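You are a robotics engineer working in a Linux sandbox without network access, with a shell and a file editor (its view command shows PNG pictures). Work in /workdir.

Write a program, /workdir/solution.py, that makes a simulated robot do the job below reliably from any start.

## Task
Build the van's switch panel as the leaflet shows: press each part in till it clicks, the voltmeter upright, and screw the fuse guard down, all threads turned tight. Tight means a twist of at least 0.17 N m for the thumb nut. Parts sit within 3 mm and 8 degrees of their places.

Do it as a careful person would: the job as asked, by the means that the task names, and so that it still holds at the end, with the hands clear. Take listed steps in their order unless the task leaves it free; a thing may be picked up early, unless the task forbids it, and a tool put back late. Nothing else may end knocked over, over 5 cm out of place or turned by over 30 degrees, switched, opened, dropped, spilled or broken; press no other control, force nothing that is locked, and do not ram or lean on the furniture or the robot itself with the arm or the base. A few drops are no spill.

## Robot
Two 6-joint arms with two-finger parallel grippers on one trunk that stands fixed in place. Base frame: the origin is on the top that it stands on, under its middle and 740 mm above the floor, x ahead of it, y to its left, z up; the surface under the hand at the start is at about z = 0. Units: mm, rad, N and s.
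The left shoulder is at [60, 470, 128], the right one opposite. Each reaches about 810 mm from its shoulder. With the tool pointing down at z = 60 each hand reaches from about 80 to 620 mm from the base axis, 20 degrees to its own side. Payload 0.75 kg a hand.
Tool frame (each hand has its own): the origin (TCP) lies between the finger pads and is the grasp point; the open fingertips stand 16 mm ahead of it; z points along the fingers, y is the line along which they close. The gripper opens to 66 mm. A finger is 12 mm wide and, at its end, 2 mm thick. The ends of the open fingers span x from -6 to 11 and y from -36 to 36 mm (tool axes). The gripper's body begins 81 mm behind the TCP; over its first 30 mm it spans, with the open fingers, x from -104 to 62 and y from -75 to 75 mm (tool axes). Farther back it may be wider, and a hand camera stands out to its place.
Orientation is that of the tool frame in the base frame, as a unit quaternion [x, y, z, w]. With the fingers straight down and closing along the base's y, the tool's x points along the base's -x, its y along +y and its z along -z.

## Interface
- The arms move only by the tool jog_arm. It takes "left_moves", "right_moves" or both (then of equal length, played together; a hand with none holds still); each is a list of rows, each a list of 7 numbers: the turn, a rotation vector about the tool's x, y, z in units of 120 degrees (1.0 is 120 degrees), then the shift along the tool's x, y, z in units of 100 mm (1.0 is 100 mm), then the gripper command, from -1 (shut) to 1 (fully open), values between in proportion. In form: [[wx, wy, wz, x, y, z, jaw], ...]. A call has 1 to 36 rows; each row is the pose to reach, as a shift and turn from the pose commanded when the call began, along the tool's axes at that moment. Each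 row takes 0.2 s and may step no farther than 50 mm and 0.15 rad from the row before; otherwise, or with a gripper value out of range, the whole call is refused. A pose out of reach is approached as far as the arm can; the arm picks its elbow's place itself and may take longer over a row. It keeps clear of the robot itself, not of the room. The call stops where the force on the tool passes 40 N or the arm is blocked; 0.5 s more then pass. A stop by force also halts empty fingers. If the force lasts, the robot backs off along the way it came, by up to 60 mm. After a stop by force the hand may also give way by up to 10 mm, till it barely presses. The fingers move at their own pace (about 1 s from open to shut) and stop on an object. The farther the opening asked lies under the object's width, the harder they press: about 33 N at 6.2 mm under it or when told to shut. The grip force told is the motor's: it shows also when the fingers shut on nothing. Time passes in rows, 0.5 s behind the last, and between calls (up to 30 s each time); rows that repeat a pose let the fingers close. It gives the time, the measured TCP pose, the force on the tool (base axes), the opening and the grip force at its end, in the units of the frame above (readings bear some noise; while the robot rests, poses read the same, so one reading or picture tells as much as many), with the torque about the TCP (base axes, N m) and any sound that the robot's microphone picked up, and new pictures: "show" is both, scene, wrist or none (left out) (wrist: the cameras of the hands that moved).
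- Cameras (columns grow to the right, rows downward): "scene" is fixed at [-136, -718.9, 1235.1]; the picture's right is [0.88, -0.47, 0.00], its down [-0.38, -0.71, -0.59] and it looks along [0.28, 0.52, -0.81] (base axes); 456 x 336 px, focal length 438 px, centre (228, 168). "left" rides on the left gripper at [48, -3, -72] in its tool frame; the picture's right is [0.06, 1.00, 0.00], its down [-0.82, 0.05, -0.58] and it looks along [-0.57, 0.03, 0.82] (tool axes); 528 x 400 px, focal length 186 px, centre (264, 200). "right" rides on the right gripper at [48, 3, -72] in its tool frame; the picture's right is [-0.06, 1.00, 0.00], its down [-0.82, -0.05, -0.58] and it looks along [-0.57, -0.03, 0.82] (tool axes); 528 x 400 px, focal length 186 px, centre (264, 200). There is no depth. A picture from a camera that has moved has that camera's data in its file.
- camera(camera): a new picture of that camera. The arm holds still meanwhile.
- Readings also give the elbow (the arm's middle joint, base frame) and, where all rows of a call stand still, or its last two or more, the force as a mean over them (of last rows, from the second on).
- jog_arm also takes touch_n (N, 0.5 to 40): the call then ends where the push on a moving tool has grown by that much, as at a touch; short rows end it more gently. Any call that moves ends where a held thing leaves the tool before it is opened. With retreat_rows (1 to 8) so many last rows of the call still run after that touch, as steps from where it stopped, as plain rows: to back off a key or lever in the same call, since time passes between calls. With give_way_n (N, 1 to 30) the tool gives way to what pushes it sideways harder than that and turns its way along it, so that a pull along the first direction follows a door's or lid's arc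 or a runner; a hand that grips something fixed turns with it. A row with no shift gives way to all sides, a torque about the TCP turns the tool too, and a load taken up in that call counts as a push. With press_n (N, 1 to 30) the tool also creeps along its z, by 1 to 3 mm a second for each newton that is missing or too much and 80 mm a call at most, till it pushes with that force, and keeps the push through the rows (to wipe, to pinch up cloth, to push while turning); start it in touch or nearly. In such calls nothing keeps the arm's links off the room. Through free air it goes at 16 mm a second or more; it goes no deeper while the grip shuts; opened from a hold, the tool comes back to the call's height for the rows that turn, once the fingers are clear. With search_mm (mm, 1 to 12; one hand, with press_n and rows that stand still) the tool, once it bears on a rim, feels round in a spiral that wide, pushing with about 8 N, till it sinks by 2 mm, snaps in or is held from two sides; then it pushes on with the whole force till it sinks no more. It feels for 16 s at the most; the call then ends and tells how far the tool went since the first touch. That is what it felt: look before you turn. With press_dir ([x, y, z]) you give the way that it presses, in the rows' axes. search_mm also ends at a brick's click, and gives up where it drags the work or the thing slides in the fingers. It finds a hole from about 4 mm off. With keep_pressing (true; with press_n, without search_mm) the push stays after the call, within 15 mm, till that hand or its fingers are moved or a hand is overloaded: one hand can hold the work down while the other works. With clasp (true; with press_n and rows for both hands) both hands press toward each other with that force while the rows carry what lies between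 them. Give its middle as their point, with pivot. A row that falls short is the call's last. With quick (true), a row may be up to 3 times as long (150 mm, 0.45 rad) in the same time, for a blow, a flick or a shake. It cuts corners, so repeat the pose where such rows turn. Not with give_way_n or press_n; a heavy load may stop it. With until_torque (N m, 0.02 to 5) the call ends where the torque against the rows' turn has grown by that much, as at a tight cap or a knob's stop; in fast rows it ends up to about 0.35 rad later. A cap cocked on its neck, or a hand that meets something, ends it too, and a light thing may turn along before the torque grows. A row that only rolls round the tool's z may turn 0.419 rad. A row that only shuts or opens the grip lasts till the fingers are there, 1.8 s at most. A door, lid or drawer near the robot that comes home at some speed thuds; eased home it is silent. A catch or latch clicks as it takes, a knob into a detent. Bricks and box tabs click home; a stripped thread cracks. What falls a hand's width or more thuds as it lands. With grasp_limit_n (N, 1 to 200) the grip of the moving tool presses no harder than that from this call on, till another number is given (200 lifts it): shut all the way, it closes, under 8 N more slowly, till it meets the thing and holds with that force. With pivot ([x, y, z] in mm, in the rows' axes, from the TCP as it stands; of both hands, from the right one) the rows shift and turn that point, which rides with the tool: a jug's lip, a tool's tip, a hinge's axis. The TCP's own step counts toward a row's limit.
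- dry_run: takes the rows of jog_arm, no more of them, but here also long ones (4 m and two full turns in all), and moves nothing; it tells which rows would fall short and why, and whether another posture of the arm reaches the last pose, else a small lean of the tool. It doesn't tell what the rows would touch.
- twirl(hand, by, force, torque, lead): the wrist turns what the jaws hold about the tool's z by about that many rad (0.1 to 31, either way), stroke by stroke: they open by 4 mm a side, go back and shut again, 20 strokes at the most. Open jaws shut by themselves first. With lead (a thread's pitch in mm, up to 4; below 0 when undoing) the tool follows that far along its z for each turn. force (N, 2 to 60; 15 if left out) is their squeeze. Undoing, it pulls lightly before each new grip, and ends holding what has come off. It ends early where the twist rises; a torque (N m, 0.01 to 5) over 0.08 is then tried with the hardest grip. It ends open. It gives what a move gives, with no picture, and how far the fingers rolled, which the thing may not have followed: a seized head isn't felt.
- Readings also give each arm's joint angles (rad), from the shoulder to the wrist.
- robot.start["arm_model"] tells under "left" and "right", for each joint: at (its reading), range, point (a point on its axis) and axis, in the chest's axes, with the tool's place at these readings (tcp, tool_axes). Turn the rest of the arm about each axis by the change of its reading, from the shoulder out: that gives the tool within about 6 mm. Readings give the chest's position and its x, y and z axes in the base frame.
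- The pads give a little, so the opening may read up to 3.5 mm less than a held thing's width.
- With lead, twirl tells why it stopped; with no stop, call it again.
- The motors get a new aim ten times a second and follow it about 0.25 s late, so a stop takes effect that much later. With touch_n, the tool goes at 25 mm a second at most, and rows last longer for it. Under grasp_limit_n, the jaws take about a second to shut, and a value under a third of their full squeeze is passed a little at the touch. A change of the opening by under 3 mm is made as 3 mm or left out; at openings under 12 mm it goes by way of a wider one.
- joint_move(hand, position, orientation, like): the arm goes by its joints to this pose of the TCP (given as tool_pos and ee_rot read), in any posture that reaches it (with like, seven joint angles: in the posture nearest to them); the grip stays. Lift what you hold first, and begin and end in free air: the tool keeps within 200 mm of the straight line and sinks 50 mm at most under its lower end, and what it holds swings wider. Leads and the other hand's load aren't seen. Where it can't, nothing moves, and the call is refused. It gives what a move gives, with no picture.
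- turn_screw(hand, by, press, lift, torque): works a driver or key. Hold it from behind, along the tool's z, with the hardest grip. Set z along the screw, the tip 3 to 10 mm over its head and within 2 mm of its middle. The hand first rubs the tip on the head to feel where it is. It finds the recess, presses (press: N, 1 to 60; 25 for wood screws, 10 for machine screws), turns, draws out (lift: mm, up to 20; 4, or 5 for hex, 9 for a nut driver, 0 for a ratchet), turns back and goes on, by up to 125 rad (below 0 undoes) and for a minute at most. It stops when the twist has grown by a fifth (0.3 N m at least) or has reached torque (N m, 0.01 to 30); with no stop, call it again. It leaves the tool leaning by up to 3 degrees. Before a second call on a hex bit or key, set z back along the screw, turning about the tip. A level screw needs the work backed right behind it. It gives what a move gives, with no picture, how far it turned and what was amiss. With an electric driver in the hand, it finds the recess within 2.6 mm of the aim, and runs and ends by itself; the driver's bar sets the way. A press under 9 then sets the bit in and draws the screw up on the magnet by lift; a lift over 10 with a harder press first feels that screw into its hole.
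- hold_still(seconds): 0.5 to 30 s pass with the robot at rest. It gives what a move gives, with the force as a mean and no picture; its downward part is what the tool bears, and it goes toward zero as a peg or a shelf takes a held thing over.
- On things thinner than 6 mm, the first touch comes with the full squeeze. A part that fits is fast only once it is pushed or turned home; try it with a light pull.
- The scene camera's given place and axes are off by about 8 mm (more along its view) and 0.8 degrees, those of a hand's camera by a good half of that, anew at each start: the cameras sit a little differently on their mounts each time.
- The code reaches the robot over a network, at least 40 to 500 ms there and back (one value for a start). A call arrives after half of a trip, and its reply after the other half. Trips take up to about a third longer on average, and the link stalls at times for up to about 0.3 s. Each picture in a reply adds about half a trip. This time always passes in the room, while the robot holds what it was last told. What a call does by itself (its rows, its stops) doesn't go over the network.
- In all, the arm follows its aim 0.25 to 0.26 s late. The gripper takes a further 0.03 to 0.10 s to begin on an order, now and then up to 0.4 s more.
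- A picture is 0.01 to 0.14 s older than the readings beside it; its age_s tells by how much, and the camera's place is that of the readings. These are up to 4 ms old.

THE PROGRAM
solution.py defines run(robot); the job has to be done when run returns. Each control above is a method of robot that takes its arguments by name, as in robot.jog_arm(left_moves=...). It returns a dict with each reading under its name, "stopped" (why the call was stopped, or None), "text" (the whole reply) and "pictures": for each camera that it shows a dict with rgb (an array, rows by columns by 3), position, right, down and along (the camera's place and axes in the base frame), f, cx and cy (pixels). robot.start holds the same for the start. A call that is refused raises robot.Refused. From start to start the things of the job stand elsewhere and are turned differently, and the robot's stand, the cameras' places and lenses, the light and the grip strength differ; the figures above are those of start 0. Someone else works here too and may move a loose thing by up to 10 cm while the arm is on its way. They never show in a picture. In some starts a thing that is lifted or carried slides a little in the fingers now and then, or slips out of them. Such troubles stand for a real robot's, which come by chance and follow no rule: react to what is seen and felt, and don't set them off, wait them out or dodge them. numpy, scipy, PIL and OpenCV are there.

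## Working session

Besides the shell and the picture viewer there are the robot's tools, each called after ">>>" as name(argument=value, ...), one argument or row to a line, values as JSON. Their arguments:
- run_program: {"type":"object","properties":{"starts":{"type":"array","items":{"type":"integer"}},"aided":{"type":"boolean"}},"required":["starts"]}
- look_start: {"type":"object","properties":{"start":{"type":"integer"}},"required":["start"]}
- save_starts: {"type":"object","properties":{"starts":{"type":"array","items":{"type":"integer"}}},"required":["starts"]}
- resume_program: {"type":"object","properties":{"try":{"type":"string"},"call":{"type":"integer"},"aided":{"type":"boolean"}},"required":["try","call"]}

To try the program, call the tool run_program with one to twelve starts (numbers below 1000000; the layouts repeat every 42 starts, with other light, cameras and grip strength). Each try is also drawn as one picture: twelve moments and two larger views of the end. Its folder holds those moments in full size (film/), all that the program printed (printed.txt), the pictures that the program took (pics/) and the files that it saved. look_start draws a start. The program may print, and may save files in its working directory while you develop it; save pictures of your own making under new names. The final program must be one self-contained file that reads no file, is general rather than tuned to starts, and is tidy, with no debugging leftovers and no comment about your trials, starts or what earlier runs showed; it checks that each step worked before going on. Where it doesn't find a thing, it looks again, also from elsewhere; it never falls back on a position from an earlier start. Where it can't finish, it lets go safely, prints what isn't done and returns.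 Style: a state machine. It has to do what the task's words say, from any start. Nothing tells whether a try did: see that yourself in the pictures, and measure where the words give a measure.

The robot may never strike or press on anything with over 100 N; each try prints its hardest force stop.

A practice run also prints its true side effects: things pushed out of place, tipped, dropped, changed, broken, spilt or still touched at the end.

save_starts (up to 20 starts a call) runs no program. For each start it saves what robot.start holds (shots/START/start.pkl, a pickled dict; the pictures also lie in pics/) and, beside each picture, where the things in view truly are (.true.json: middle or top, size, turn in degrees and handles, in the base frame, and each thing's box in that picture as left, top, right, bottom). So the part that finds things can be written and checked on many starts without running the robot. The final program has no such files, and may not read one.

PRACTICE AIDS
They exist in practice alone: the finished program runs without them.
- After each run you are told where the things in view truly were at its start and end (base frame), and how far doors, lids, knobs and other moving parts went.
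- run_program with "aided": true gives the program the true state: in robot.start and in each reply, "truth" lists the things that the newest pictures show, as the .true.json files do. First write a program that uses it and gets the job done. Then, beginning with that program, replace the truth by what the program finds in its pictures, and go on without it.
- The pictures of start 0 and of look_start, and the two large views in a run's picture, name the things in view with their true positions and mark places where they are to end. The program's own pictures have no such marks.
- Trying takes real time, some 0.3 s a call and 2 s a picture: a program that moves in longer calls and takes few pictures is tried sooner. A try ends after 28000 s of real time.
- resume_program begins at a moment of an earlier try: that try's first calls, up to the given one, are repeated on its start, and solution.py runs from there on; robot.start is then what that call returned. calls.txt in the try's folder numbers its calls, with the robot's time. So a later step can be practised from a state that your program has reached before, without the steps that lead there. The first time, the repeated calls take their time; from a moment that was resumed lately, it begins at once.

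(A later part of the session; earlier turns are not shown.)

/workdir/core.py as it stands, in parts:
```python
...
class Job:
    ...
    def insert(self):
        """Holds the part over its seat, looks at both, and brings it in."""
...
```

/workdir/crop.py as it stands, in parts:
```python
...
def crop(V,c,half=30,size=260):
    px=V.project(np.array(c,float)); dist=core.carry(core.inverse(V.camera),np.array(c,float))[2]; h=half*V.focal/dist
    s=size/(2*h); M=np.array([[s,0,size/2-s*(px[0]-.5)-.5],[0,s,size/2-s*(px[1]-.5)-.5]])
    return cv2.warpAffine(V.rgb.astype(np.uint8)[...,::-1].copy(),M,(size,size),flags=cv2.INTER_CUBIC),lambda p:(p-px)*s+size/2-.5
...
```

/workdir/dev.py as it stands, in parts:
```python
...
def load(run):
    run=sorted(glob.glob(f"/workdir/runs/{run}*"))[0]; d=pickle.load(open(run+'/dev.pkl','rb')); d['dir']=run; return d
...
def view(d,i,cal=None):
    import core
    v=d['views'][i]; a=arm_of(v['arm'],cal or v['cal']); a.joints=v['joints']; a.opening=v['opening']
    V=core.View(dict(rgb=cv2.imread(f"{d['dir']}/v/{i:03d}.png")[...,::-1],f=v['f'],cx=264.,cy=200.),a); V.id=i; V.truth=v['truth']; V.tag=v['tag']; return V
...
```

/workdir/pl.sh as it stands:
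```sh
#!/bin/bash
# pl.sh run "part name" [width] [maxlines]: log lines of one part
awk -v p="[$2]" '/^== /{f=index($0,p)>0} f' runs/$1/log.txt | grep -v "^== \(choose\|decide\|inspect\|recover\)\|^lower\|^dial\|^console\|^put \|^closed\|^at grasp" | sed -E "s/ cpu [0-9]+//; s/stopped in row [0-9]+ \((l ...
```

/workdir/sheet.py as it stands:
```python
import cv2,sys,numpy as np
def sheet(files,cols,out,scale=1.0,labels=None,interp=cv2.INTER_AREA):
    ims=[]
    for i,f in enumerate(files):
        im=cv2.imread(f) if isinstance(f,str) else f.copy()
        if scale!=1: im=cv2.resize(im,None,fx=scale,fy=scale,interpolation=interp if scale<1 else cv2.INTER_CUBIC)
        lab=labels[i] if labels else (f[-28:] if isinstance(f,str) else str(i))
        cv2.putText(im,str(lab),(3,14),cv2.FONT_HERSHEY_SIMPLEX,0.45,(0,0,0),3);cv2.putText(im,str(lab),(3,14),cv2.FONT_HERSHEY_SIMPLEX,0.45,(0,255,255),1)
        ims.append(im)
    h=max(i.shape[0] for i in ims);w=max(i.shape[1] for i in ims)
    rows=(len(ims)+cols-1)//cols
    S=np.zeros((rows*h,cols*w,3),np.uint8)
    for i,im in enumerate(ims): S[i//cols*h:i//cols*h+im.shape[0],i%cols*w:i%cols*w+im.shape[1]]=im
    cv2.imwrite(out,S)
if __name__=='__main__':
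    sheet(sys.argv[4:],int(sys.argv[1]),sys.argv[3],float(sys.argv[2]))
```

```bash
cd /workdir; grep CRASH runs/041*/log.txt; ./pl.sh 041_start85 "knob" 170 70
```

```text
== locate 434 t 1132.7 view 100
close v100 q 0.79 [-170.3 -273.9 9.6] [-0.5 -0.9 -3.2] 90 truth [-172. -273. 12.] yaw -88.0 tilt 90
== pick 439 t 1158.0 view 103
plan 5.4 right tilt 60 lean 30 True 10.0
pre v103 q 0.64 [-170.1 -273.1 11.5] [-0.2 0.0 -0.4] truth [-172. -273. 12.] yaw -88.0 tilt 90
hand v104 q 0.62 [-168.8 -273.4 38.4] [0.0 -0.0 0. 0.0 3.7 -0.1] 22.4 truth [-170. -273. 42.] yaw -88.0 tilt 90
decide 4.8 [-112. -180. 18.21] 50.5
== put_down 452 t 1197.5 view 105
hand v105 q 0.61 [-112.5 -180. 38.6] [-0. -0. 0. -0.0 0. -0.0] 22.4 truth [-112. -182. 39.] yaw -45.0 tilt 171
== locate 460 t 1222.4 view 106
close v106 q 0.81 [-110.7 -183.8 16.9] [2.0 -4.0 -0.1] 1 truth [-111. -183. 17.] yaw -44.0 tilt 180
== pick 465 t 1249.4 view 109
plan 0.0 right tilt 0 lean 0 True 10.0
pre v109 q 0.79 [-110.6 -183.9 17.1] [0.1 -0.0 0.0] truth [-111. -183. 17.] yaw -44.0 tilt 180
hand v110 q 0.79 [-111.3 -184. 47.1] [0. -0. 0. 0.0 -0.0 -0.0] 23.0 truth [-112. -183. 47.] yaw -45.0 tilt 180
decide 0.0 [-40. -85. 63.] 0.13786597949285098
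== insert 477 t 1275.0 view 111
hand v111 q 0.77 [-39.8 -84.6 80.4] [0. -0. 0. -0.0 -0.0 -0.0] 23.0 truth [-40. -84. 80.] yaw -59.0 tilt 180
AIM UNKNOWN None
reply None {"right joints allow a turn about the tool's z of": [3.491, -2.4], 'the right tool went since the first touch': [0.8, -0.8, -0.5]} [-0.6 4.5 7.7] 23.0 [0.0 0.0
hand v112 q 0.80 [-38.4 -85.4 73.7] [-0. -0. 0. 0.0 0.0 0.0] 23.0 truth [-39. -85. 74.] yaw -57.0 tilt 180
SETBACK it did not find its way in
hand v113 q 0.85 [-32. -87. 105.2] [0. -0. 0. -0.0 0.0 0.0] 23.0 truth [-32. -87. 105.] yaw -59.0 tilt 179
decide 0.0 [-40. -85. 63.] 0.1460447562346979
== insert 489 t 1312.3 view 114
hand v114 q 0.83 [-40.7 -84.9 78.5] [0. -0. 0. 0.0 0.0 0.] 23.0 truth [-41. -85. 79.] yaw -58.0 tilt 179
AIM UNKNOWN None
reply None {"right joints allow a turn about the tool's z of": [3.491, -2.4], 'the right tool went since the first touch': [-4.5, 8.6, -0.7]} [-4. -3.7 8.1] 23.0 [-0.0 -0
hand v115 q 0.77 [-43.8 -77. 73.1] [-0. -0. 0. -0.0 0.0 0.0] 23.0 truth [-44. -77. 74.] yaw -58.0 tilt 178
SETBACK it did not find its way in
hand v116 q 0.85 [-45.3 -80. 101.1] [-0. -0. 0. 0.0 0.0 0.0] 23.0 truth [-45. -80. 102.] yaw -58.0 tilt 176
decide 0.0 [-40. -85. 63.] 0.13703832674365193
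== insert 502 t 1344.4 view 117
hand v117 q 0.81 [-39.9 -85. 80.2] [-0. -0. 0. 0. 0. 0.] 23.0 truth [-40. -85. 81.] yaw -58.0 tilt 178
AIM UNKNOWN None
reply None {"right joints allow a turn about the tool's z of": [3.491, -2.4], 'the right tool went since the first touch': [-4.7, 8.5, -0.9]} [-1.3 -2.8 9.6] 23.0 [-0. -0
hand v118 q 0.72 [-44.2 -76.6 72.4] [-0. 0. -0. -0.0 0.1 0.0] 23.0 truth [-44. -77. 74.] yaw -58.0 tilt 177
SETBACK it did not find its way in
hand v119 q 0.78 [-44.3 -77.1 102.] [-0. -0. 0. 0.0 0.0 0.0] 23.0 truth [-44. -77. 103.] yaw -58.0 tilt 177
decide 3.0 [-112. -240. 17.] 0.11411289190644489
== put_down 514 t 1375.2 view 120
hand v120 q 0.67 [-111.7 -238.8 36.1] [0. -0. 0. -0.0 -1.0 -0.5] 22.6 truth [-113. -238. 36.] yaw 134.0 tilt 177
== locate 522 t 1400.8 view 121
close v121 q 0.79 [-112. -239.8 17.2] [-0.2 0.0 0.1] 1 truth [-113. -239. 17.] yaw 135.0 tilt 180
== pick 526 t 1418.2 view 124
plan 0.0 right tilt 0 lean 0 True 10.0
pre v124 q 0.78 [-112. -240.1 17.3] [0.1 -0.2 0.3] truth [-113. -239. 17.] yaw 135.0 tilt 180
hand v125 q 0.71 [-112.5 -239.8 47.3] [0. 0. -0. -0.2 -0.0 -0.0] 23.0 truth [-113. -239. 47.] yaw 135.0 tilt 180
decide 0.0 [-40. -85. 63.] 0.03716452401025395
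== insert 537 t 1438.5 view 126
hand v126 q 0.77 [-39.6 -85.9 80.4] [0. -0. 0. 0.1 0.0 0.0] 23.0 truth [-40. -85. 80.] yaw 148.0 tilt 180
AIM UNKNOWN None
reply None {"right joints allow a turn about the tool's z of": [3.491, -2.4], 'the right tool went since the first touch': [1.0, -0.7, -0.5]} [0. 3.1 10.3] 23.0 [0.0 -0.0
hand v127 q 0.84 [-38.3 -85.7 74.] [-0. -0. 0. 0.0 0.0 0.0] 23.0 truth [-38. -85. 74.] yaw 147.0 tilt 178
SETBACK it did not find its way in
hand v128 q 0.82 [-36.1 -86.7 107.9] [0. -0. 0. 0.0 0.0 0.0] 23.0 truth [-36. -87. 108.] yaw 146.0 tilt 178
decide 0.0 [-40. -85. 63.] 0.029475097142740023
== insert 553 t 1481.7 view 129
hand v129 q 0.84 [-39.9 -84.7 80.1] [-0. -0. 0. 0.0 0.0 0.0] 23.0 truth [-40. -85. 80.] yaw 146.0 tilt 177
AIM UNKNOWN None
reply None {"right joints allow a turn about the tool's z of": [3.491, -2.4], 'the right tool went since the first touch': [4.4, -9.0, -0.3]} [2.8 4.5 6.9] 23.0 [0.0 -0. 
hand v130 q 0.75 [-34.8 -92.8 73.8] [0. -0. 0. -0.0 0.1 0.0] 23.0 truth [-35. -93. 74.] yaw 145.0 tilt 180
SETBACK it did not find its way in
hand v131 q 0.85 [-32.3 -89.7 105.4] [0. -0. 0. -0.0 0.0 0.0] 23.0 truth [-32. -89. 106.] yaw 144.0 tilt 178
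decide 0.0 [-40. -85. 63.] 0.03291507598300976
== insert 565 t 1510.7 view 132
hand v132 q 0.84 [-39.5 -85.6 80.2] [-0. -0. 0. -0. 0.0 0.0] 23.0 truth [-40. -85. 80.] yaw 145.0 tilt 179
AIM UNKNOWN None
reply None {"right joints allow a turn about the tool's z of": [3.665, -2.4], 'the right tool went since the first touch': [-0.8, 1.5, -0.8]} [-2.6 6.9 8.5] 22.8 [0.0 0.0
hand v133 q 0.68 [-40.5 -83.2 74.2] [-0.0 -0. -0. 0.0 -0.5 1.2] 22.8 truth [-41. -83. 74.] yaw 141.0 tilt 175
```

```bash
cd /workdir && head -30 runs/041_start96/log.txt | cut -c1-170; ./pl.sh 041_start96 "orange fuse" 170 50; python3 - <<'E'
import sys; sys.path.insert(0,'/workdir')
import dev
d=dev.load('041_start96')
seen={}
for v in d['views']:
    for t in v['truth']:
        if 'fuse' in t['name'] and 'guard' not in t['name']: seen.setdefault(tuple(t['centre']),[]).append((v['id'],t['yaw'],t['tilt']))
for k,v in seen.items(): print(k,len(v),v[0],v[-1])
E
```

```text
== calibrate [] call 0 t None cpu 1 view 0
left 10 [-0.14 -0.15  0.07  0.71 -0.1  -6.02] [-0.06 -0.07 -0.17] [-1.17 -0.16 -3.81] [-339.38   21.36   -0.37]
right 10 [ 0.3   0.05 -0.5  -0.65  2.81 -1.49] [-0.16  0.21  0.26] [-2.82 -1.1   4.06] [-332.52   20.68   -2.54]
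== survey [] call 24 t 129.1 cpu 18 view 20
found green rocker 0.79 [ 51.21 320.63  20.81] 84
found red rocker 0.77 [-95.06 374.29  20.34] 81
found blue rocker 0.75 [ 86.3  405.62  21.55] 84
found outlet 0.71 [-141.62 -279.19   26.49] 1
found yellow rocker 0.69 [-55.03 234.56  20.08] 82
found charger 0.61 [-146.73 -111.47   26.08] 1
found voltmeter 0.53 [ -63.45 -423.74   27.23] 2
found knob 0.79 [-106.96   37.96   16.65] 4
found left nut 0.77 [ -52.93 -276.29   17.39] 5
found right nut 0.77 [  18.48 -400.41   16.63] 6
found brown fuse 0.71 [ 96.73 320.46  10.63] 90
found red fuse 0.71 [-39.65 348.65  10.86] 92
found blue fuse 0.54 [-159.06  259.06    9.29] 178
found guard 0.42 [ 137.71 -331.67   17.37] 4
lost: ['orange fuse']
== choose [] call 47 t 236.7 cpu 45 view 40
== locate [yellow rocker] call 47 t 236.7 cpu 45 view 40
close v40 q 0.75 [-55.2 234.8  20.6] [-0.13  0.24  0.55] 83 truth [-56. 235.  21.] yaw -80.0 tilt 84
== pick [yellow rocker] call 51 t 283.8 cpu 47 view 43
plan 2.3 left tilt 37 lean 48 True 10.0
pre v43 q 0.74 [-54.9 235.2  20. ] [ 0.36  0.3  -0.54] truth [-56. 235.  21.] yaw -80.0 tilt 84
at grasp 2.0 [ 1.57 -0.21  0.9 ] [-1.3  1.5  0.9]
closed 42.8 43.2 [ 2.97 -1.19  1.49]
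== decide [yellow rocker] call 61 t 307.0 cpu 47 view 44
hand v44 q 0.69 [-55.6 236.2  49.2] [-0.   -0.   -0.    0.06  0.41 -0.06] 42.8 truth [-56. 235.  50.] yaw -83.0 tilt 84
decide 1.0 [ 33.9 108.   48. ] 37.11909101122439
== survey 491 t 1307.1 view 116
lost: ['orange fuse']
== survey 514 t 1416.8 view 136
lost: ['orange fuse']
== survey 537 t 1523.5 view 156
lost: ['orange fuse']
== survey 558 t 1623.2 view 174
lost: ['orange fuse']
== survey 581 t 1731.3 view 194
lost: ['orange fuse']
== survey 604 t 1837.3 view 214
lost: ['orange fuse']
== survey 626 t 1942.4 view 233
lost: ['orange fuse']
== survey 649 t 2050.2 view 253
lost: ['orange fuse']
== finish 672 t 2159.0 view 273
== report 673 t 2165.5 view 273
(300.0, 329.0, 12.0) 121 (0, -74.0, 90) (272, -74.0, 90)
(436.0, 301.0, 12.0) 147 (0, 78.0, 90) (272, 78.0, 90)
(467.0, 220.0, 12.0) 230 (2, 13.0, 90) (272, 13.0, 90)
(181.0, 239.0, 10.0) 116 (7, -103.0, 180) (272, -103.0, 180)
(436.0, 300.0, 12.0) 13 (91, 78.0, 90) (115, 78.0, 90)
```

```bash
cd /workdir && cat fs.py; cat src/e_find.py
```

```text
import cv2,glob,sys,os
from sheet import sheet
r=sorted(glob.glob('runs/'+sys.argv[1]+'*'),key=len)[0]; f=sorted(glob.glob(r+'/f/*.png'))
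if len(sys.argv)>2: ids=eval(sys.argv[2]); f=[x for x in f if int(os.path.basename(x)[:3]) in ids]
sheet([cv2.resize(cv2.imread(x),(150,150),interpolation=cv2.INTER_AREA) for x in f],10,'view/a.png',1,[os.path.basename(x)[:-4] for x in f])
# ----------------------------------------------------------------------------------------------
# Colours
# ----------------------------------------------------------------------------------------------

BACKDROPS = {"table": (160, 160, 160), "mat": (100, 112, 127), "white": (228, 225, 220)}
GREY = (100, 100, 100)
# Each paint is a mix of tones: a colour, the brightness range it shows in, its spread and its share.
PAINTS = {
    "table": [(GREY, 148, 172, 0, 0.7), (GREY, 90, 190, 0, 0.3)],
    "mat": [(BACKDROPS["mat"], 103, 123, 0.1, 0.7), (BACKDROPS["mat"], 60, 140, 0.2, 0.3)],
    "white": [(GREY, 195, 255, 0, 0.75), (GREY, 90, 255, 0, 0.25)],
    "black": [(GREY, 15, 95, 0, 0.9), (GREY, 15, 230, 0, 0.1)],
    "grey": [(GREY, 15, 255, 0, 1)],
    "hole": [((60, 48, 25), 0, 60, 0.6, 1)],
    "steel": [(GREY, 50, 255, 0, 0.75), (GREY, 235, 255, 0, 0.25)],
    "wood": [((105, 80, 55), 35, 130, 0.3, 1)],
    "yellow": [((155, 126, 35), 40, 200, 0.18, 1)],
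    "green": [((51, 92, 60), 20, 140, 0.22, 1)],
    "red": [((145, 48, 47), 30, 180, 0.22, 1)],
    "blue": [((55, 75, 130), 30, 170, 0.2, 1)],
    "orange": [((185, 116, 52), 60, 230, 0.2, 1)],
    "brown": [((120, 84, 66), 35, 190, 0.22, 1)],
    "teal": [((54, 120, 122), 40, 200, 0.22, 1)],
    "clear": [((146, 160, 165), 130, 200, 0.3, 0.8), ((130, 137, 145), 125, 255, 0.5, 0.2)],
    "brass": [((130, 101, 42), 35, 200, 0.2, 0.75), ((250, 242, 170), 180, 255, 0.6, 0.25)],
}
PAINT_NAMES = [*PAINTS, "any"]
ANY = PAINT_NAMES.index("any")
GLOSSY = ("yellow", "green", "red", "blue", "orange", "brown", "teal")
EVIDENCE = 3.0


def colour_cells(rgb):
    """The cell of the likelihood table for each colour: brightness, red over green, blue over green."""
    red, green, blue = rgb[..., 0], rgb[..., 1], rgb[..., 2]
    light = np.clip((red + green + blue) / 24, 0, 31).astype(np.int32)
    first, second = (np.clip((channel - green) / 3 + 48, 0, 95).astype(np.int32) for channel in (red, blue))
    return (light * 96 + first) * 96 + second


def likelihood_table(glare):
    """For each paint, the log likelihood of each cell, against that of an unknown surface.

    With glare, the glossy paints may also show washed out, light or dark.
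    """
    light, first, second = np.meshgrid(np.arange(4, 256, 8), *[np.arange(-142.5, 144, 3)] * 2,
                                       indexing="ij", sparse=True)
    table = []
    for name, tones in PAINTS.items():
        density = 0
        if glare and name in GLOSSY:
            tint = np.subtract(tones[0][0], np.mean(tones[0][0]))
            tones = tones + [(185 + tint, 125, 245, 0.35, 0.4), (80 + 0.35 * tint, 50, 110, 0.35, 0.15)]
        for (red, green, blue), darkest, lightest, spread_, share in tones:
            angle = np.arctan2(blue - green, red - green)
            strength = np.hypot(blue - green, red - green) * (3 * light / (red + green + blue)) ** 0.75
            along = first * np.cos(angle) + second * np.sin(angle) - strength
            across = second * np.cos(angle) - first * np.sin(angle)
            noise = 2.5 + 0.012 * light
            wide, narrow = np.hypot(noise, spread_ * strength), np.hypot(noise, 0.07 * strength * (1 + glare))
            outside = np.maximum(np.maximum(darkest - light, light - lightest), 0) / 6
            density = density + share / (wide * narrow * (lightest - darkest + 15)) * (
                1 + ((along / wide) ** 2 + (across / narrow) ** 2 + outside ** 2) / 8) ** -5
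        table.append(np.log(density.ravel() * 4e5 + np.exp(-EVIDENCE)))
    return np.array(table + [0 * table[0]], np.float32)


LIKELIHOODS = {glare: likelihood_table(glare) for glare in (False, True)}


def paint_numbers(solids):
    return np.array([PAINT_NAMES.index(solid.paint) if solid.paint in PAINTS else ANY for solid in solids])


class Look:
    """A view in even light, with what the known scene would show at each pixel."""

    def __init__(self, view, scene, glare=False):
        self.view, self.likelihood = view, LIKELIHOODS[glare]
        rows, columns = view.free.shape
        self.grid = np.stack(np.meshgrid(np.arange(1, columns, 2.0), np.arange(1, rows, 2.0)), -1)
        self.rays = view.rays(self.grid)
        self.depth = np.full(self.grid.shape[:2], 1e4, np.float32)
        self.backdrop = np.full(self.grid.shape[:2], ANY)
        self.add(scene.bodies)
        self.rgb = view.rgb * self.gain()
        self.cells = colour_cells(cv2.GaussianBlur(self.rgb, (0, 0), 0.5))

    def add(self, bodies):
        """Draws solids into the backdrop."""
        for place, solid in bodies:
            corners = carry(inverse(self.view.camera) @ place, solid.corners())
            if corners[:, 2].max() < 1:
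                continue
            pixels = self.view.pixels(corners) / 2 if corners[:, 2].min() > 1 else np.array([(0, 0), (1e3, 1e3)])
            (left, top), (right, bottom) = np.clip([pixels.min(0), pixels.max(0) + 1], 0, 1e3).astype(int)
            window = np.s_[top:bottom, left:right]
            eye = carry(inverse(place), self.view.camera[:3, 3])
            _, depth = first_hit([solid], eye, self.rays[window] @ place[:3, :3])
            self.backdrop[window][depth < self.depth[window]] = paint_numbers([solid])[0]
            self.depth[window] = np.minimum(self.depth[window], depth)

    def including(self, bodies):
        other = copy.copy(self)
        other.depth, other.backdrop = self.depth.copy(), self.backdrop.copy()
        other.add(bodies)
        return other

    def gain(self):
        """The factor for each pixel and channel that gives the bench and the mat their own colours."""
        wanted = np.array([BACKDROPS.get(name, (0, 0, 0)) for name in PAINT_NAMES], np.float32)[self.backdrop]
        seen = sample(self.view.rgb, self.grid)
        usable = (wanted[..., 0] > 0) & (sample(self.view.free, self.grid) > 0.99)
        ratios = np.log((wanted + 1) / (seen + 1))
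        unclipped = usable & (seen.max(2) < 250)
        if unclipped.sum() < 200:
            return np.float32(1)
        light = ratios.mean(2)
        cast = np.median((ratios - light[..., None])[unclipped], axis=0)
        usable &= abs(ratios - light[..., None] - cast).max(2) < 0.07
        field_ = np.full(light.shape, np.median(light[unclipped]), np.float32)
        for width, tolerance in ((30, 0.5), (14, 0.25), (8, 0.15)):
            weight = (usable & (abs(light - field_) < tolerance)).astype(np.float32)
            field_ += cv2.GaussianBlur((light - field_) * weight, (0, 0), width) / (
                cv2.GaussianBlur(weight, (0, 0), width) + 0.02)
        return np.exp(cv2.resize(field_, self.view.free.shape[::-1])[..., None] + cast).astype(np.float32)

    def at(self, image, pixels, scale=1):
        column, row = np.moveaxis((pixels / scale).astype(int), -1, 0)
        return image[row.clip(0, image.shape[0] - 1), column.clip(0, image.shape[1] - 1)]

    def evidence(self, paints, pixels):
        """From -1 to 1: how much better than the backdrop each of some paints explains each pixel."""
        cells = self.at(self.cells, pixels)
        backdrop = np.max([self.likelihood[self.at(self.backdrop, pixels + offset, 2), cells]
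                           for offset in ((-1, -1), (1, 1), (-1, 1), (1, -1))], axis=0)
        return np.array([np.clip((self.likelihood[paint, cells] - backdrop) / EVIDENCE, -1, 1) * (paint != ANY)
                         for paint in paints])

    def open_to(self, points, slack=4.0):
        """Whether neither the hand nor the scene hides points."""
        seen = carry(inverse(self.view.camera), points)
        pixels = self.view.pixels(seen)
        return ((self.at(self.view.free, pixels) > 0.5) & (seen[..., 2] > 20)
                & (self.at(self.depth, pixels, 2) > seen[..., 2] - slack))


# ----------------------------------------------------------------------------------------------
# Finding a part's pose
# ----------------------------------------------------------------------------------------------

class Match:
    """Scores poses of a part near a spot by how well its paints cover what some looks show there."""

    def __init__(self, part, spot, looks, rays_across=19):
        self.part, self.radius = part, length(part.half[1:] if part.round else part.half)
        self.eyes, self.rays, self.values, self.limits = [], [], [], []
        disc = np.stack(np.meshgrid(*[spread(rays_across)] * 2), -1).reshape(-1, 2)
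        disc = disc[np.hypot(*disc.T) < 1] * (self.radius + 5)
        self.cell = (2 * (self.radius + 5) / rays_across) ** 2
        for look in looks:
            eye = look.view.camera[:3, 3]
            ahead = unit(spot - eye)
            right = unit(np.cross(look.view.camera[:3, 1], ahead))
            points = spot + disc @ [right, np.cross(ahead, right)]
            points = points[look.open_to(points, self.radius + 5)]
            pixels = look.view.project(points)
            values = look.evidence(paint_numbers(part.solids), pixels)
            self.limits.append((look.at(look.depth, pixels, 2) + 2) / ((points - eye) @ look.view.camera[:3, 2]))
            self.eyes.append(eye)
            self.rays.append(points - eye)
            self.values.append(np.vstack([values, 0 * values[:1]]))

    def covered(self, places):
        """For each look, the solid that each ray meets in each pose."""
        for eye, rays, limits in zip(self.eyes, self.rays, self.limits):
            local = ((vectors @ places[:, :3, :3]).astype(np.float32) for vectors in (eye - places[:, None, :3, 3], rays))
            hits, depths = first_hit(self.part.solids, *local)
            yield np.where(depths < limits, hits, -1)

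    def scores(self, places):
        return sum(values[hits, np.arange(values.shape[1])].sum(1)
                   for values, hits in zip(self.values, self.covered(places)))

    def middle(self, guess):
        """The point that lies behind the middle of the part's paints in all looks."""
        normal, right = 0.02 * np.eye(3), 0.02 * guess
        for eye, rays, values in zip(self.eyes, self.rays, self.values):
            weights = np.maximum(values.max(0) - 0.3, 0)
            if weights.sum() > 1:
                ray = unit(weights @ rays)
                across = np.eye(3) - np.outer(ray, ray)
                normal, right = normal + across, right + across @ eye
        return np.linalg.solve(normal, right)

    def quality(self, place):
        """From -1 to 1: how well the paints fit inside the outline, less what is left over around it."""
        inside, left_over, count = 0.0, 0.0, 1e-6
        for values, (hits,) in zip(self.values, self.covered(place[None])):
            inside += values[hits, np.arange(len(hits))].sum()
            left_over += np.maximum(values.max(0) - 0.5, 0)[hits < 0].sum()
            count += (hits >= 0).sum()
        return (inside - left_over) / max(count, 0.6 * self.part.half[0] * self.part.half[1] * 4 / self.cell)

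    def search(self, places, spreads, keep=4, brood=24):
        """Improves the best of some resting poses by ever smaller random steps; gives them best first."""
        chance = np.random.default_rng(0)
        places = settled(self.part, places)
        places = places[np.argsort(-self.scores(places))[:keep]]
        for spread_ in spreads:
            steps = chance.normal(size=(brood, 6)) * spread_
            steps[0] = 0
            tried = settled(self.part, places[:, None] @ np.array([nudge(step) for step in steps]))
            scores = self.scores(tried.reshape(-1, 4, 4)).reshape(len(places), brood)
            order = np.argsort(-scores.max(1))[:max(2, 3 * len(places) // 4)]
            places = tried[order, scores.argmax(1)[order]]
        return places


def settled(part, places):
    """Poses lowered or raised until they rest on what lies under them."""
    places = places.copy()
    places[..., 2, 3] -= part.hover(places)
    return places


def orientations(round_):
    """Turns that come near any way in which a part may lie."""
    turns = []
    for tilt in range(0, 181, 30):
        for yaw in np.linspace(0, 360, max(1, round(14 * np.sin(np.radians(tilt)))), endpoint=False):
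            turns += [turn_deg(2, yaw) @ turn_deg(0, tilt) @ turn_deg(2, spin_)
                      for spin_ in ((0,) if round_ else range(0, 180, 30))]
    return np.array(turns)


ORIENTATIONS = {round_: orientations(round_) for round_ in (False, True)}


def edge_finds(look, part, place, reach):
    """Points on a part's paint edges, the pixels at which the look shows them, and the normals there."""
    view, to_part = look.view, inverse(place) @ look.view.camera
    to_camera, eye = inverse(to_part), to_part[:3, 3]
    edges = [solid.edges(eye, 1.5) for solid in part.solids if solid.paint != "print"]
    points, along = (np.vstack(column) for column in zip(*edges))
    pixels, tangents, normals = view.across(carry(to_camera, points), along @ to_part[:3, :3])
    _, depth = first_hit(part.solids, eye, points - eye)
    good = ((1 - depth) * length(eye) < 0.5) & look.open_to(carry(place, points))
    sides = []
    for side in (-1, 1):
        hits, _ = first_hit(part.solids, eye, view.rays(pixels + 0.3 * side * normals) @ place[:3, :3])
        backdrop = look.at(look.backdrop, pixels + 1.5 * side * normals, 2)
        sides.append(np.where(hits < 0, backdrop, paint_numbers(part.solids)[hits])[:, None])
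        good &= look.at(view.free, pixels + (1 + reach / 2) * side * normals) > 0.5
    steps, before, after = profiles(look.rgb, pixels, tangents, normals, reach)
    leads = [np.tanh((look.likelihood[sides[0], cells] - look.likelihood[sides[1], cells]) / EVIDENCE)
             for cells in (colour_cells(before), colour_cells(after))]
    change = np.linalg.norm(np.sqrt(after.clip(0)) - np.sqrt(before.clip(0)), axis=-1)
    offsets, strength = strongest(steps, change * np.clip(0.25 + leads[0] - leads[1], 0, 1.25), reach)
    good &= (sides[0] != sides[1])[:, 0]
    found = good & (strength > 0.6)
    return points[found], (pixels + offsets[:, None] * normals)[found], normals[found], good.sum()


def refine(part, place, looks, reaches=(4, 3, 2, 1.5), spreads=(0.3, 0.3, 0.3, 8, 8, 8), frame=None):
    """Moves a pose until the part's edges lie on those in the looks; gives it and the share that do.

    Each look may be off by a fraction of a pixel. The spreads tell how far the part may turn
    about a frame's axes and shift along them.
    """
    expected, slips = place, np.zeros((len(looks), 2))
    pivot = np.eye(4) if frame is None else inverse(place) @ frame
    axes, lever = pivot[:3, :3].T, np.cross(np.eye(3), pivot[:3, 3]).T
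    weighted = np.block([[axes, 0 * axes], [axes @ lever, axes]]) / np.array(spreads)[:, None]
    trust = block_diag(weighted.T @ weighted, np.eye(slips.size) / 0.4 ** 2)
    for reach in reaches:
        finds = [edge_finds(look, part, place, reach) for look in looks]
        for _ in range(3):
            rows, errors = [], []
            for i, (look, (points, pixels, normals, _)) in enumerate(zip(looks, finds)):
                to_camera = inverse(look.view.camera) @ place
                seen = carry(to_camera, points)
                slopes = look.view.slopes(seen, normals) @ to_camera[:3, :3]
                rows.append(np.c_[np.cross(points, slopes), slopes, np.kron(np.eye(len(looks))[i], normals)])
                errors.append(((pixels - look.view.pixels(seen) - slips[i]) * normals).sum(1))
            rows, errors = np.vstack(rows), np.concatenate(errors)
            weights = 1 / (1 + (2.5 * errors / reach) ** 2) ** 2
            pull = trust @ np.r_[difference(place, expected), -slips.ravel()]
            step = np.linalg.solve(rows.T @ (rows * weights[:, None]) + trust, rows.T @ (weights * errors) + pull)
            place, slips = place @ nudge(step), slips + step[6:].reshape(-1, 2)
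    return place, np.exp(-(errors / 0.8) ** 2).sum() / (sum(find[3] for find in finds) + 10)


def fit_near(part, spot, looks):
    """The resting pose near a spot that fits the looks best, and its quality."""
    if not looks:
        return shift(*spot), 0.0
    for _ in range(2):
        spot = Match(part, spot, looks).middle(spot)
    match, fine = Match(part, spot, looks), Match(part, spot, looks, 36)
    spreads = [np.r_[[0.16] * 3, [match.radius / 8] * 3] * scale for scale in (1, 0.8, 0.6, 0.4)]
    starts = shift(*spot) @ ORIENTATIONS[part.round]
    tilts = np.digitize(starts[:, 2, 2], (-0.8, 0.8))
    found = [match.search(starts[tilts == tilt], spreads, 8 if tilt == 1 else 3) for tilt in range(3)]
    places = [*found[1][:2], *(settled(part, part.toppled(places[0])) for places in found)]
    return polish(part, places, looks, fine)


def polish(part, places, looks, match):
    """The best of some poses and of their near rivals, refined, and its quality."""
    best = max((judge(part, place, looks, match) for place in places), key=lambda fit: fit[1])
    if best[1] > 0.1:
        level = part.toppled(best[0])
        rivals = [level, level @ turn_deg(0, 180), best[0] @ turn_deg(0, 180),
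                  best[0] @ shift(0, 0, 4), best[0] @ shift(0, 0, -4)]
        best = max([best] + [judge(part, settled(part, rival), looks, match) for rival in rivals], key=lambda fit: fit[1])
    return best


def judge(part, place, looks, match):
    """A pose refined, and from -1 to 1 how well its paints, its edges and its footing fit."""
    place, edges = refine(part, place, looks)
    footing = 0.05 * np.clip(abs(part.hover(place)) - 1.5, 0, 4) + 0.02 * np.clip(part.wobble(place) - 6, 0, 6)
    unlikely = 0.08 * (part.round and not part.tumbled and place[2, 2] < -0.3)
    return place, (match.quality(place) + edges) / 2 - footing - unlikely


def best_fit(part, looks, guesses):
    """The best of some guesses (handicap, pose, spreads, frame of the spreads), refined, and its quality."""
    match, fits = Match(part, guesses[0][1][:3, 3], looks, 36), []
    for handicap, place, spreads, frame in guesses:
        place, edges = refine(part, place, looks, spreads=spreads, frame=frame)
        fits.append((place, (edges if part.kind == "guard" else (match.quality(place) + edges) / 2) - handicap))
    return max(fits, key=lambda fit: fit[1])


def fit_at_rest(part, place, looks):
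    """A resting part's pose corrected by looks. On level ground it can only lie on an underside.

    A single look leaves the height free, as it would else be made up for along the line of sight.
    """
    tilt, height = 0.02, 0.5
    if part.on_level_ground(place) and part.wobble(place) < 8 and abs(part.hover(place)) < 2.5 and place[2, 3] < FACE:
        place, tilt, height = settled(part, part.toppled(place)), 0.002, 0.05
    spreads = (tilt, tilt, 0.1, 4, 4, height) if len(looks) > 1 else (tilt, tilt, 0.1, 1.2, 1.2, 0.8)
    return best_fit(part, looks, [(0, place, spreads, shift(*place[:3, 3]))])


def fit_in_hand(part, place, look):
    """A held part's pose, which may have turned or slid between the pads, and the fit's quality.

    One picture tells little about depth, so that stays as it was unless the part has clearly turned.
    """
    pads, camera = look.view.tool @ shift(PAD_MIDDLE, 0, FINGERTIP - 4), look.view.camera
    ahead = unit(place[:3, 3] - camera[:3, 3])
    right = unit(np.cross(camera[:3, 1], ahead))
    sight = pose(np.array([right, np.cross(ahead, right), ahead]).T, place[:3, 3])
    guesses = [(0, place, (0.003, 0.003, 0.01, 0.4, 0.25, 0.03), sight)]
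    guesses += [(0.1, shift(*(aside * sight[:3, 1])) @ place, (0.003, 0.003, 0.01, 0.4, 2, 0.03), sight)
                for aside in (-3, 0, 3)]
    for angle, out in ((0, 0), (0, 3), (0, 7), (-15, 0), (15, 0), (-35, 0), (35, 0)):
        slid = pads @ shift(0, 0, out) @ turn_deg(1, angle) @ inverse(pads) @ place
        handicap = (0.35 if part.kind == "fuse" else 0.16) + abs(angle) / 600
        guesses.append((handicap, slid, (0.03, 0.1, 0.05, 3, 0.5, 3), pads))
    return best_fit(part, [look], guesses)


def fit_at_seat(part, looks):
    """The pose of a part that stands in its seat, and the fit's quality. A fuse may lean along its slot."""
    guesses = [(0, shift(0, 0, height) @ part.seat, (0.04, 0.04, 0.02, 0.7, 0.7, 2), part.seat)
               for height in np.arange(0, part.halfway + 2, 3)]
    if part.kind == "fuse":
        guesses = []
        for height, angle in ((0, 0), (2.5, 0), (2.5, -10), (2.5, 10), (5.5, 0), (5.5, -17), (5.5, 17)):
            tips = shift(0, 0, height - part.half[2]) @ part.seat
            place = tips @ turn_deg(1, angle) @ shift(0, 0, part.half[2])
            guesses.append((0, place, (0.005 + 0.008 * height, 0.01 + 0.01 * height, 0.03, 0.7, 0.7, 0.3), tips))
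    return best_fit(part, looks, guesses)


def dial_marks():
    """Points on the dark marks of the voltmeter's face, with x towards the top of its scale."""
    def stroke(start, end):
        return np.linspace(start, end, int(2 * length(np.subtract(end, start))) + 1)

    def ray(degrees, inner, outer):
        return carry(turn_deg(2, degrees), stroke((inner, 0, 0), (outer, 0, 0)))

    marks = [ray(15 * i, 12.3, 13.7) for i in range(-8, 9)] + [ray(120, -1.5, 11.5)]
    marks += [stroke((-11.7, 0, 0), (-6.2, y, 0)) for y in (-2.2, 2.2)]
    marks += [ray(60 * i, 8.3, 8.3) + stroke((-1, y, 0), (1, y, 0)) for i in range(-2, 2) for y in (-1.1, 1.1)]
    return np.vstack(marks)


DIAL_MARKS, DIAL_PITCH = dial_marks(), 0.25


def read_dial(part, place, looks):
    """The angle in degrees from the voltmeter's x to the top of its scale; None if that is not seen."""
    steps = np.arange(-20, 20, DIAL_PITCH)
    grid = np.stack([*np.meshgrid(steps, steps), np.full((len(steps),) * 2, part.half[2])], -1)
    angles, scores = np.arange(0, 360, 1.0), []
    marks = np.array([carry(turn_deg(2, angle), DIAL_MARKS)[:, :2] for angle in angles])
    offsets = np.stack(np.meshgrid(*[np.arange(-3, 3.1, 0.4)] * 2), -1).reshape(-1, 1, 2) - steps[0]
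    for look in looks:
        if unit(look.view.camera[:3, 3] - place[:3, 3]) @ place[:3, 2] > 0.5:
            green = sample(look.rgb[..., 1], look.view.project(carry(place, grid)))
            paper = cv2.morphologyEx(green, cv2.MORPH_CLOSE, np.ones((11, 11)))
            dark = np.minimum(1 - green / (paper + 1), 0.4) * (paper > 0.6 * np.median(paper[50:-50, 50:-50]))
            dark = ((dark - cv2.GaussianBlur(dark, (0, 0), 8)) * look.open_to(carry(place, grid))).astype(np.float32)
            scores.append([sample(dark, (turned + offsets) / DIAL_PITCH + 0.5).mean(1).max() for turned in marks])
    if not scores:
        return None
    scores = gaussian_filter1d(np.sum(scores, axis=0), 1, mode="wrap")
    best = angles[scores.argmax()]
    #dev log('dial scores', scores.max().round(3), (scores[abs(wrap(angles - best, 360)) > 25].max() / scores.max()).round(2))
    return float(best) if scores[abs(wrap(angles - best, 360)) > 25].max() < 0.8 * scores.max() else None
```

```bash
cd /workdir && cat src/d_view.py; cat crop.py
```

```text
# ----------------------------------------------------------------------------------------------
# Pictures
# ----------------------------------------------------------------------------------------------

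FINGER_OUTLINE = np.array([(19.6, 21.4, -35), (8.1, 3.3, 15), (8.2, 0.5, 16.4), (-2.0, 0.1, 15.6),
                           (-20.4, 5.0, -35), (-24, 3, -55)])


def sample(image, pixels):
    """The image's values at pixel positions, which may come in an array of any shape."""
    flat = (pixels.reshape(-1, 2) - 0.5).astype(np.float32)
    grid = np.vstack([flat, np.zeros((1024 - len(flat) % 1024, 2), np.float32)])
    values = cv2.remap(image, grid.reshape(-1, 1024, 2), None, cv2.INTER_LINEAR,
                       borderMode=cv2.BORDER_REPLICATE)
    values = values.reshape(-1, *image.shape[2:])[:len(flat)]
    return values.reshape(pixels.shape[:-1] + image.shape[2:])


class View:
    """A hand camera's picture, with the arm's joints and opening when it was taken."""

    def __init__(self, picture, arm):
        self.rgb = np.asarray(picture["rgb"]).astype(np.float32)
        self.focal = picture["f"]
        self.centre = np.array([picture["cx"], picture["cy"]])
        self.arm = arm
        self.joints = arm.joints
        self.opening = arm.opening
        self.tool = arm.tool_at(self.joints)
        self.camera = self.tool @ arm.mount()
        self.free = self.beside_fingers()

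    def beside_fingers(self):
        """One where the picture shows the room, zero where it shows the hand."""
        to_camera, (rows, columns) = inverse(self.arm.mount()), self.rgb.shape[:2]
        free = np.zeros((rows, columns), np.uint8)
        free[1:-1, 1:-1] = 1
        for side, border in ((-1, -columns), (1, 2 * columns)):
            outline = self.pixels(carry(to_camera, (FINGER_OUTLINE + (0, self.opening / 2, 0)) * (1, side, 1)))
            outline = np.vstack([outline, (outline[-1, 0], rows), (border, rows), (border, outline[0, 1])])
            cv2.fillPoly(free, [np.round((outline - 0.5) * 16).astype(np.int32)], 0, shift=4)
        return cv2.erode(free, np.ones((3, 3))).astype(np.float32)

    def pixels(self, seen):
        """The pixels of points that are given in the camera's frame."""
        return self.centre + self.focal * seen[..., :2] / np.maximum(seen[..., 2:], 1.0)

    def project(self, points):
        return self.pixels(carry(inverse(self.camera), points))

    def rays(self, pixels):
        flat = (np.asarray(pixels, float) - self.centre) / self.focal
        return np.concatenate([flat, np.ones_like(flat[..., :1])], -1) @ self.camera[:3, :3].T

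    def across(self, seen, along):
        """Pixels of edge points in the camera's frame, and the edge's direction and normal there."""
        pixels = self.pixels(seen)
        tangents = unit(self.pixels(seen + 0.1 * along) - pixels)
        return pixels, tangents, np.c_[-tangents[:, 1], tangents[:, 0]]

    def slopes(self, seen, normals):
        """How pixels move along their normals as points in the camera's frame move."""
        depth = seen[:, 2:]
        return self.focal / depth * np.c_[normals, -(normals * seen[:, :2]).sum(1, keepdims=True) / depth]


def profiles(image, pixels, tangents, normals, reach):
    """Offsets across edges, every half pixel, and the image's values a pixel before and after each."""
    steps = np.arange(-reach - 1, reach + 1.01, 0.5)
    line = pixels[:, None] + steps[:, None] * normals[:, None]
    values = sum(sample(image, line + side * tangents[:, None]) for side in (-1, 0, 1)) / 3
    return steps[2:-2], values[:, :-4], values[:, 4:]


def strongest(steps, strength, reach):
    """Offset and height of each profile's best peak, near ones preferred; no peak gives zero."""
    rows = np.arange(len(strength))
    best = (strength * np.exp(-0.5 * (steps / reach) ** 2)).argmax(1).clip(1, len(steps) - 2)
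    before, peak, after = (strength[rows, best + i] for i in (-1, 0, 1))
    fine = np.clip(0.5 * (before - after) / np.minimum(before - 2 * peak + after, -1e-6), -1, 1)
    return steps[best] + 0.5 * fine, np.where((peak >= before) & (peak >= after), peak, 0)


# ----------------------------------------------------------------------------------------------
# The console as a landmark
# ----------------------------------------------------------------------------------------------

def rectangle_marks(x, y, size_x, size_y, bright_side, spacing=3.0):
    marks = []
    for nx, ny in ((1, 0), (-1, 0), (0, 1), (0, -1)):
        span = (size_y if nx else size_x) - 2
        count = max(1, int(span / spacing))
        for t in ((np.arange(count) + 0.5) / count - 0.5) * span:
            marks.append([(x + nx * size_x / 2 + abs(ny) * t, y + ny * size_y / 2 + abs(nx) * t, FACE),
                          (ny, nx, 0), (bright_side * nx, bright_side * ny, 0)])
    return marks


def circle_marks(x, y, diameter):
    angles = np.linspace(0, 2 * np.pi, 28, endpoint=False)
    return [[(x + diameter / 2 * c, y + diameter / 2 * s, FACE), (-s, c, 0), (c, s, 0)]
            for c, s in zip(np.cos(angles), np.sin(angles))]


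def face_marks():
    """Points on the edges of the console's face, each with its edge's direction and its white side."""
    marks = rectangle_marks(0, 0, *CONSOLE, -1, spacing=5.0)
    for y in COLUMNS:
        marks += rectangle_marks(ROCKER_ROW, y, *ROCKER_HOLE, 1)
        marks += rectangle_marks(6.4, y, 3.3, 31.2, 1) + rectangle_marks(-16.6, y, 3.3, 23.8, 1)
    for x, y in ROUND_HOLES.values():
        marks += circle_marks(x, y, ROUND_HOLE)
    return np.array(marks)


def finger_marks(opening):
    """Points on the fingers' outlines in the tool's frame, in the same form."""
    marks = []
    for tip, root, bright, parts in ((1, 0, (1, 0, 0), np.linspace(0.05, 0.5, 20)),
                                     (2, 3, (0, -1, 0), np.linspace(0.2, 0.7, 6)),
                                     (3, 4, (0, -1, 0), np.linspace(0.05, 0.5, 20))):
        start, along = FINGER_OUTLINE[tip] + (0, opening / 2, 0), FINGER_OUTLINE[root] - FINGER_OUTLINE[tip]
        marks += [[start + t * along, unit(along), bright] for t in parts]
    return np.vstack([marks, np.multiply(marks, (1, -1, 1))])


FACE_MARKS = face_marks()


def find_console(view):
    """Where the console lies in the view's frame, by its pattern alone: (score, pose)."""
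    x, y = np.meshgrid(np.arange(-93, 94, 6.0), np.arange(-177, 178, 6.0))
    points = np.c_[x.ravel(), y.ravel(), np.full(x.size, FACE)]
    x, y = points[:, 0], points[:, 1]
    pattern = ((abs(x) < CONSOLE[0] / 2) & (abs(y) < CONSOLE[1] / 2)).astype(float)
    for column in COLUMNS:
        pattern[(abs(x - ROCKER_ROW) < ROCKER_HOLE[0] / 2) & (abs(y - column) < ROCKER_HOLE[1] / 2)] = -0.3
        pattern[(abs(x - FUSE_ROW) < 6) & (abs(y - column) < 12.5)] = 0
    for hole_x, hole_y in ROUND_HOLES.values():
        pattern[np.hypot(x - hole_x, y - hole_y) < ROUND_HOLE / 2] = -0.3
    white = cv2.GaussianBlur(view.rgb.min(2), (0, 0), 2)

    def best_of(centre, yaws, spans, step):
        places = np.array([(a, b, 0) for a in np.arange(-spans[0], spans[0] + 1, step)
                           for b in np.arange(-spans[1], spans[1] + 1, step)]) + centre
        found = []
        for yaw in yaws:
            pixels = view.project(carry(turn_deg(2, yaw), points) + places[:, None])
            shown, seen = sample(view.free, pixels), sample(white, pixels)
            count = shown.sum(1, keepdims=True) + 1e-6
            seen = seen - (seen * shown).sum(1, keepdims=True) / count
            wanted = pattern - (pattern * shown).sum(1, keepdims=True) / count
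            score = (seen * wanted * shown).sum(1) / np.sqrt(
                (seen ** 2 * shown).sum(1) * (wanted ** 2 * shown).sum(1) + 1e-6)
            score *= np.minimum(1, 2 * count[:, 0] / len(points))
            found.append((score.max(), yaw, places[score.argmax()]))
        return max(found, key=lambda item: item[0])

    _, yaw, place = best_of(np.zeros(3), range(-20, 21, 5), (100, 160), 10)
    score, yaw, place = best_of(place, yaw + np.arange(-4, 5, 2), (9, 9), 3)
    return score, shift(*place) @ turn_deg(2, yaw)


def sight_marks(view, marks, camera, free, reach):
    """The camera's pose by known dark-to-light edges, and its covariance; None if they do not fit."""
    white, bloom, enough = view.rgb.min(2), 0.0, min(45, len(marks) // 3)
    points, along, bright = marks.transpose(1, 0, 2)
    trust = np.diag([3e4, 3e4, 3e4, 0.5, 0.5, 0.5, 20.0]) / reach ** 2
    for width in [w for w in (14, 10, 8, 6, 4, 3, 2, 2) if w <= reach]:
        seen = carry(inverse(camera), points)
        pixels, tangents, normals = view.across(seen, along @ camera[:3, :3])
        whiter = view.pixels(seen + 0.1 * bright @ camera[:3, :3]) - pixels
        normals *= np.sign((whiter * normals).sum(1, keepdims=True))
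        steps, before, after = profiles(white, pixels, tangents, normals, width)
        offsets, strength = strongest(steps, after - before, width)
        good = (profiles(free, pixels, tangents, normals, width + 1)[1].min(1) > 0.99) & (strength > 25)
        good &= seen[:, 2] > 20
        if good.sum() < enough:
            return None
        found, normals = (pixels + offsets[:, None] * normals)[good], normals[good]
        for _ in range(4):
            seen = carry(inverse(camera), points[good])
            errors = ((found - view.pixels(seen)) * normals).sum(1) - bloom
            slopes = view.slopes(seen, normals)
            jacobian = np.c_[np.cross(slopes, seen), -slopes, np.ones(len(seen))]
            weights = 1 / (1 + (5 * errors / width) ** 2) ** 2
            normal = jacobian.T @ (jacobian * weights[:, None]) + trust
            step = np.linalg.solve(normal, jacobian.T @ (weights * errors))
            camera, bloom = camera @ nudge(step), bloom + step[6]
    if (abs(errors) < 0.7).sum() < max(enough, 0.6 * len(errors)):
        return None
    return camera, np.linalg.inv(normal)[:6, :6]


import dev,core,cv2,numpy as np
from sheet import sheet
def crop(V,c,half=30,size=260):
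    px=V.project(np.array(c,float)); dist=core.carry(core.inverse(V.camera),np.array(c,float))[2]; h=half*V.focal/dist
    s=size/(2*h); M=np.array([[s,0,size/2-s*(px[0]-.5)-.5],[0,s,size/2-s*(px[1]-.5)-.5]])
    return cv2.warpAffine(V.rgb.astype(np.uint8)[...,::-1].copy(),M,(size,size),flags=cv2.INTER_CUBIC),lambda p:(p-px)*s+size/2-.5
if __name__=='__main__':
    d=dev.load('010'); ims=[];lab=[]
    for i in list(range(40,67)):
        V=dev.view(d,i,d['cal'][d['views'][i]['arm']]); ims.append(crop(V,V.tag[1],30,200)[0]); lab.append(i)
    sheet(ims,6,'view/a.png',1,lab)
    ims=[];lab=[]
    for i in list(range(67,85))+list(range(34,40)):
        V=dev.view(d,i,d['cal'][d['views'][i]['arm']]); ims.append(crop(V,V.tag[1],22 if i>60 else 35,200)[0]); lab.append(i)
    sheet(ims,6,'view/b.png',1,lab)
```

```bash
cd /workdir && cat > kn.py <<'E'
import dev,core,glob,numpy as np,pickle,cv2,re,sys
from crop import crop
from sheet import sheet
ims=[];lab=[]
for run,ids in eval(sys.argv[1]):
    d=dev.load(run)
    for i in ids:
        V=dev.view(d,i); T=V.truth
        O=[np.array([340,t['centre'][1],0]) for v in d['views'][:5] for t in v['truth'] if t['name']=='switch console'][0]
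        t=[t for t in T if t['name']==sys.argv[2]]
        if not t: continue
        t=t[0]; im=crop(V,t['centre']-O,20,150)[0]; im=(255*(np.clip(im/170.,0,1))**.6).astype(np.uint8); ims.append(im); lab.append(f"{run[9:]} {i} t{t['tilt']}")
sheet(ims,9,'view/a.png',1,lab)
E
grep -h -A1 "== locate \[knob" runs/041_start{95,98,99,106,93,97}/log.txt | grep close | cut -c1-120
```

```text
close v116 q 0.79 [ 150.5 -295.3   10.4] [ 0.73 -0.24 -0.01] 90 truth [ 151. -295.   12.] yaw 94.0 tilt 90
close v120 q 0.82 [ 150.5 -295.5   10.6] [-0.   -0.19 -0.57] 90 truth [ 151. -295.   12.] yaw 94.0 tilt 90
close v126 q 0.79 [-193.7  -48.6   11.9] [ 1.55 -7.14 -0.06] 90 truth [-194.  -49.   12.] yaw -58.0 tilt 90
close v134 q 0.86 [-112.5 -181.3   16.8] [-1.18 -0.15 -0.23] 0 truth [-112. -182.   17.] yaw 105.0 tilt 0
close v124 q 0.85 [-159.  -267.7   12.2] [0.04 0.17 0.59] 32 truth [-159. -268.   13.] yaw -163.0 tilt 31
close v104 q 0.83 [ 142.1 -347.    13.6] [ 0.14  0.15 -0.07] 29 truth [ 140. -348.   13.] yaw 153.0 tilt 29
close v110 q 0.72 [-161.7 -218.4   11.6] [-0.43  0.52  0.97] 24 truth [-161. -220.   13.] yaw 135.0 tilt 27
close v100 q 0.87 [-134.2  -64.4   17.2] [ 0.08 -0.02  0.58] 1 truth [-134.  -65.   17.] yaw 21.0 tilt 0
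close v113 q 0.84 [ 111.6 -232.1   16.5] [ 0.7  -0.01 -0.32] 2 truth [ 112. -232.   17.] yaw 142.0 tilt 0
```

```bash
cd /workdir && python3 kn.py "[('041_start85',range(100,109)),('041_start85',range(109,118)),('041_start95',range(116,125)),('041_start95',range(126,138)),('041_start93',range(100,106)),('041_start97',range(113,119))]" "dimmer knob"
```

```text
(no output)
```

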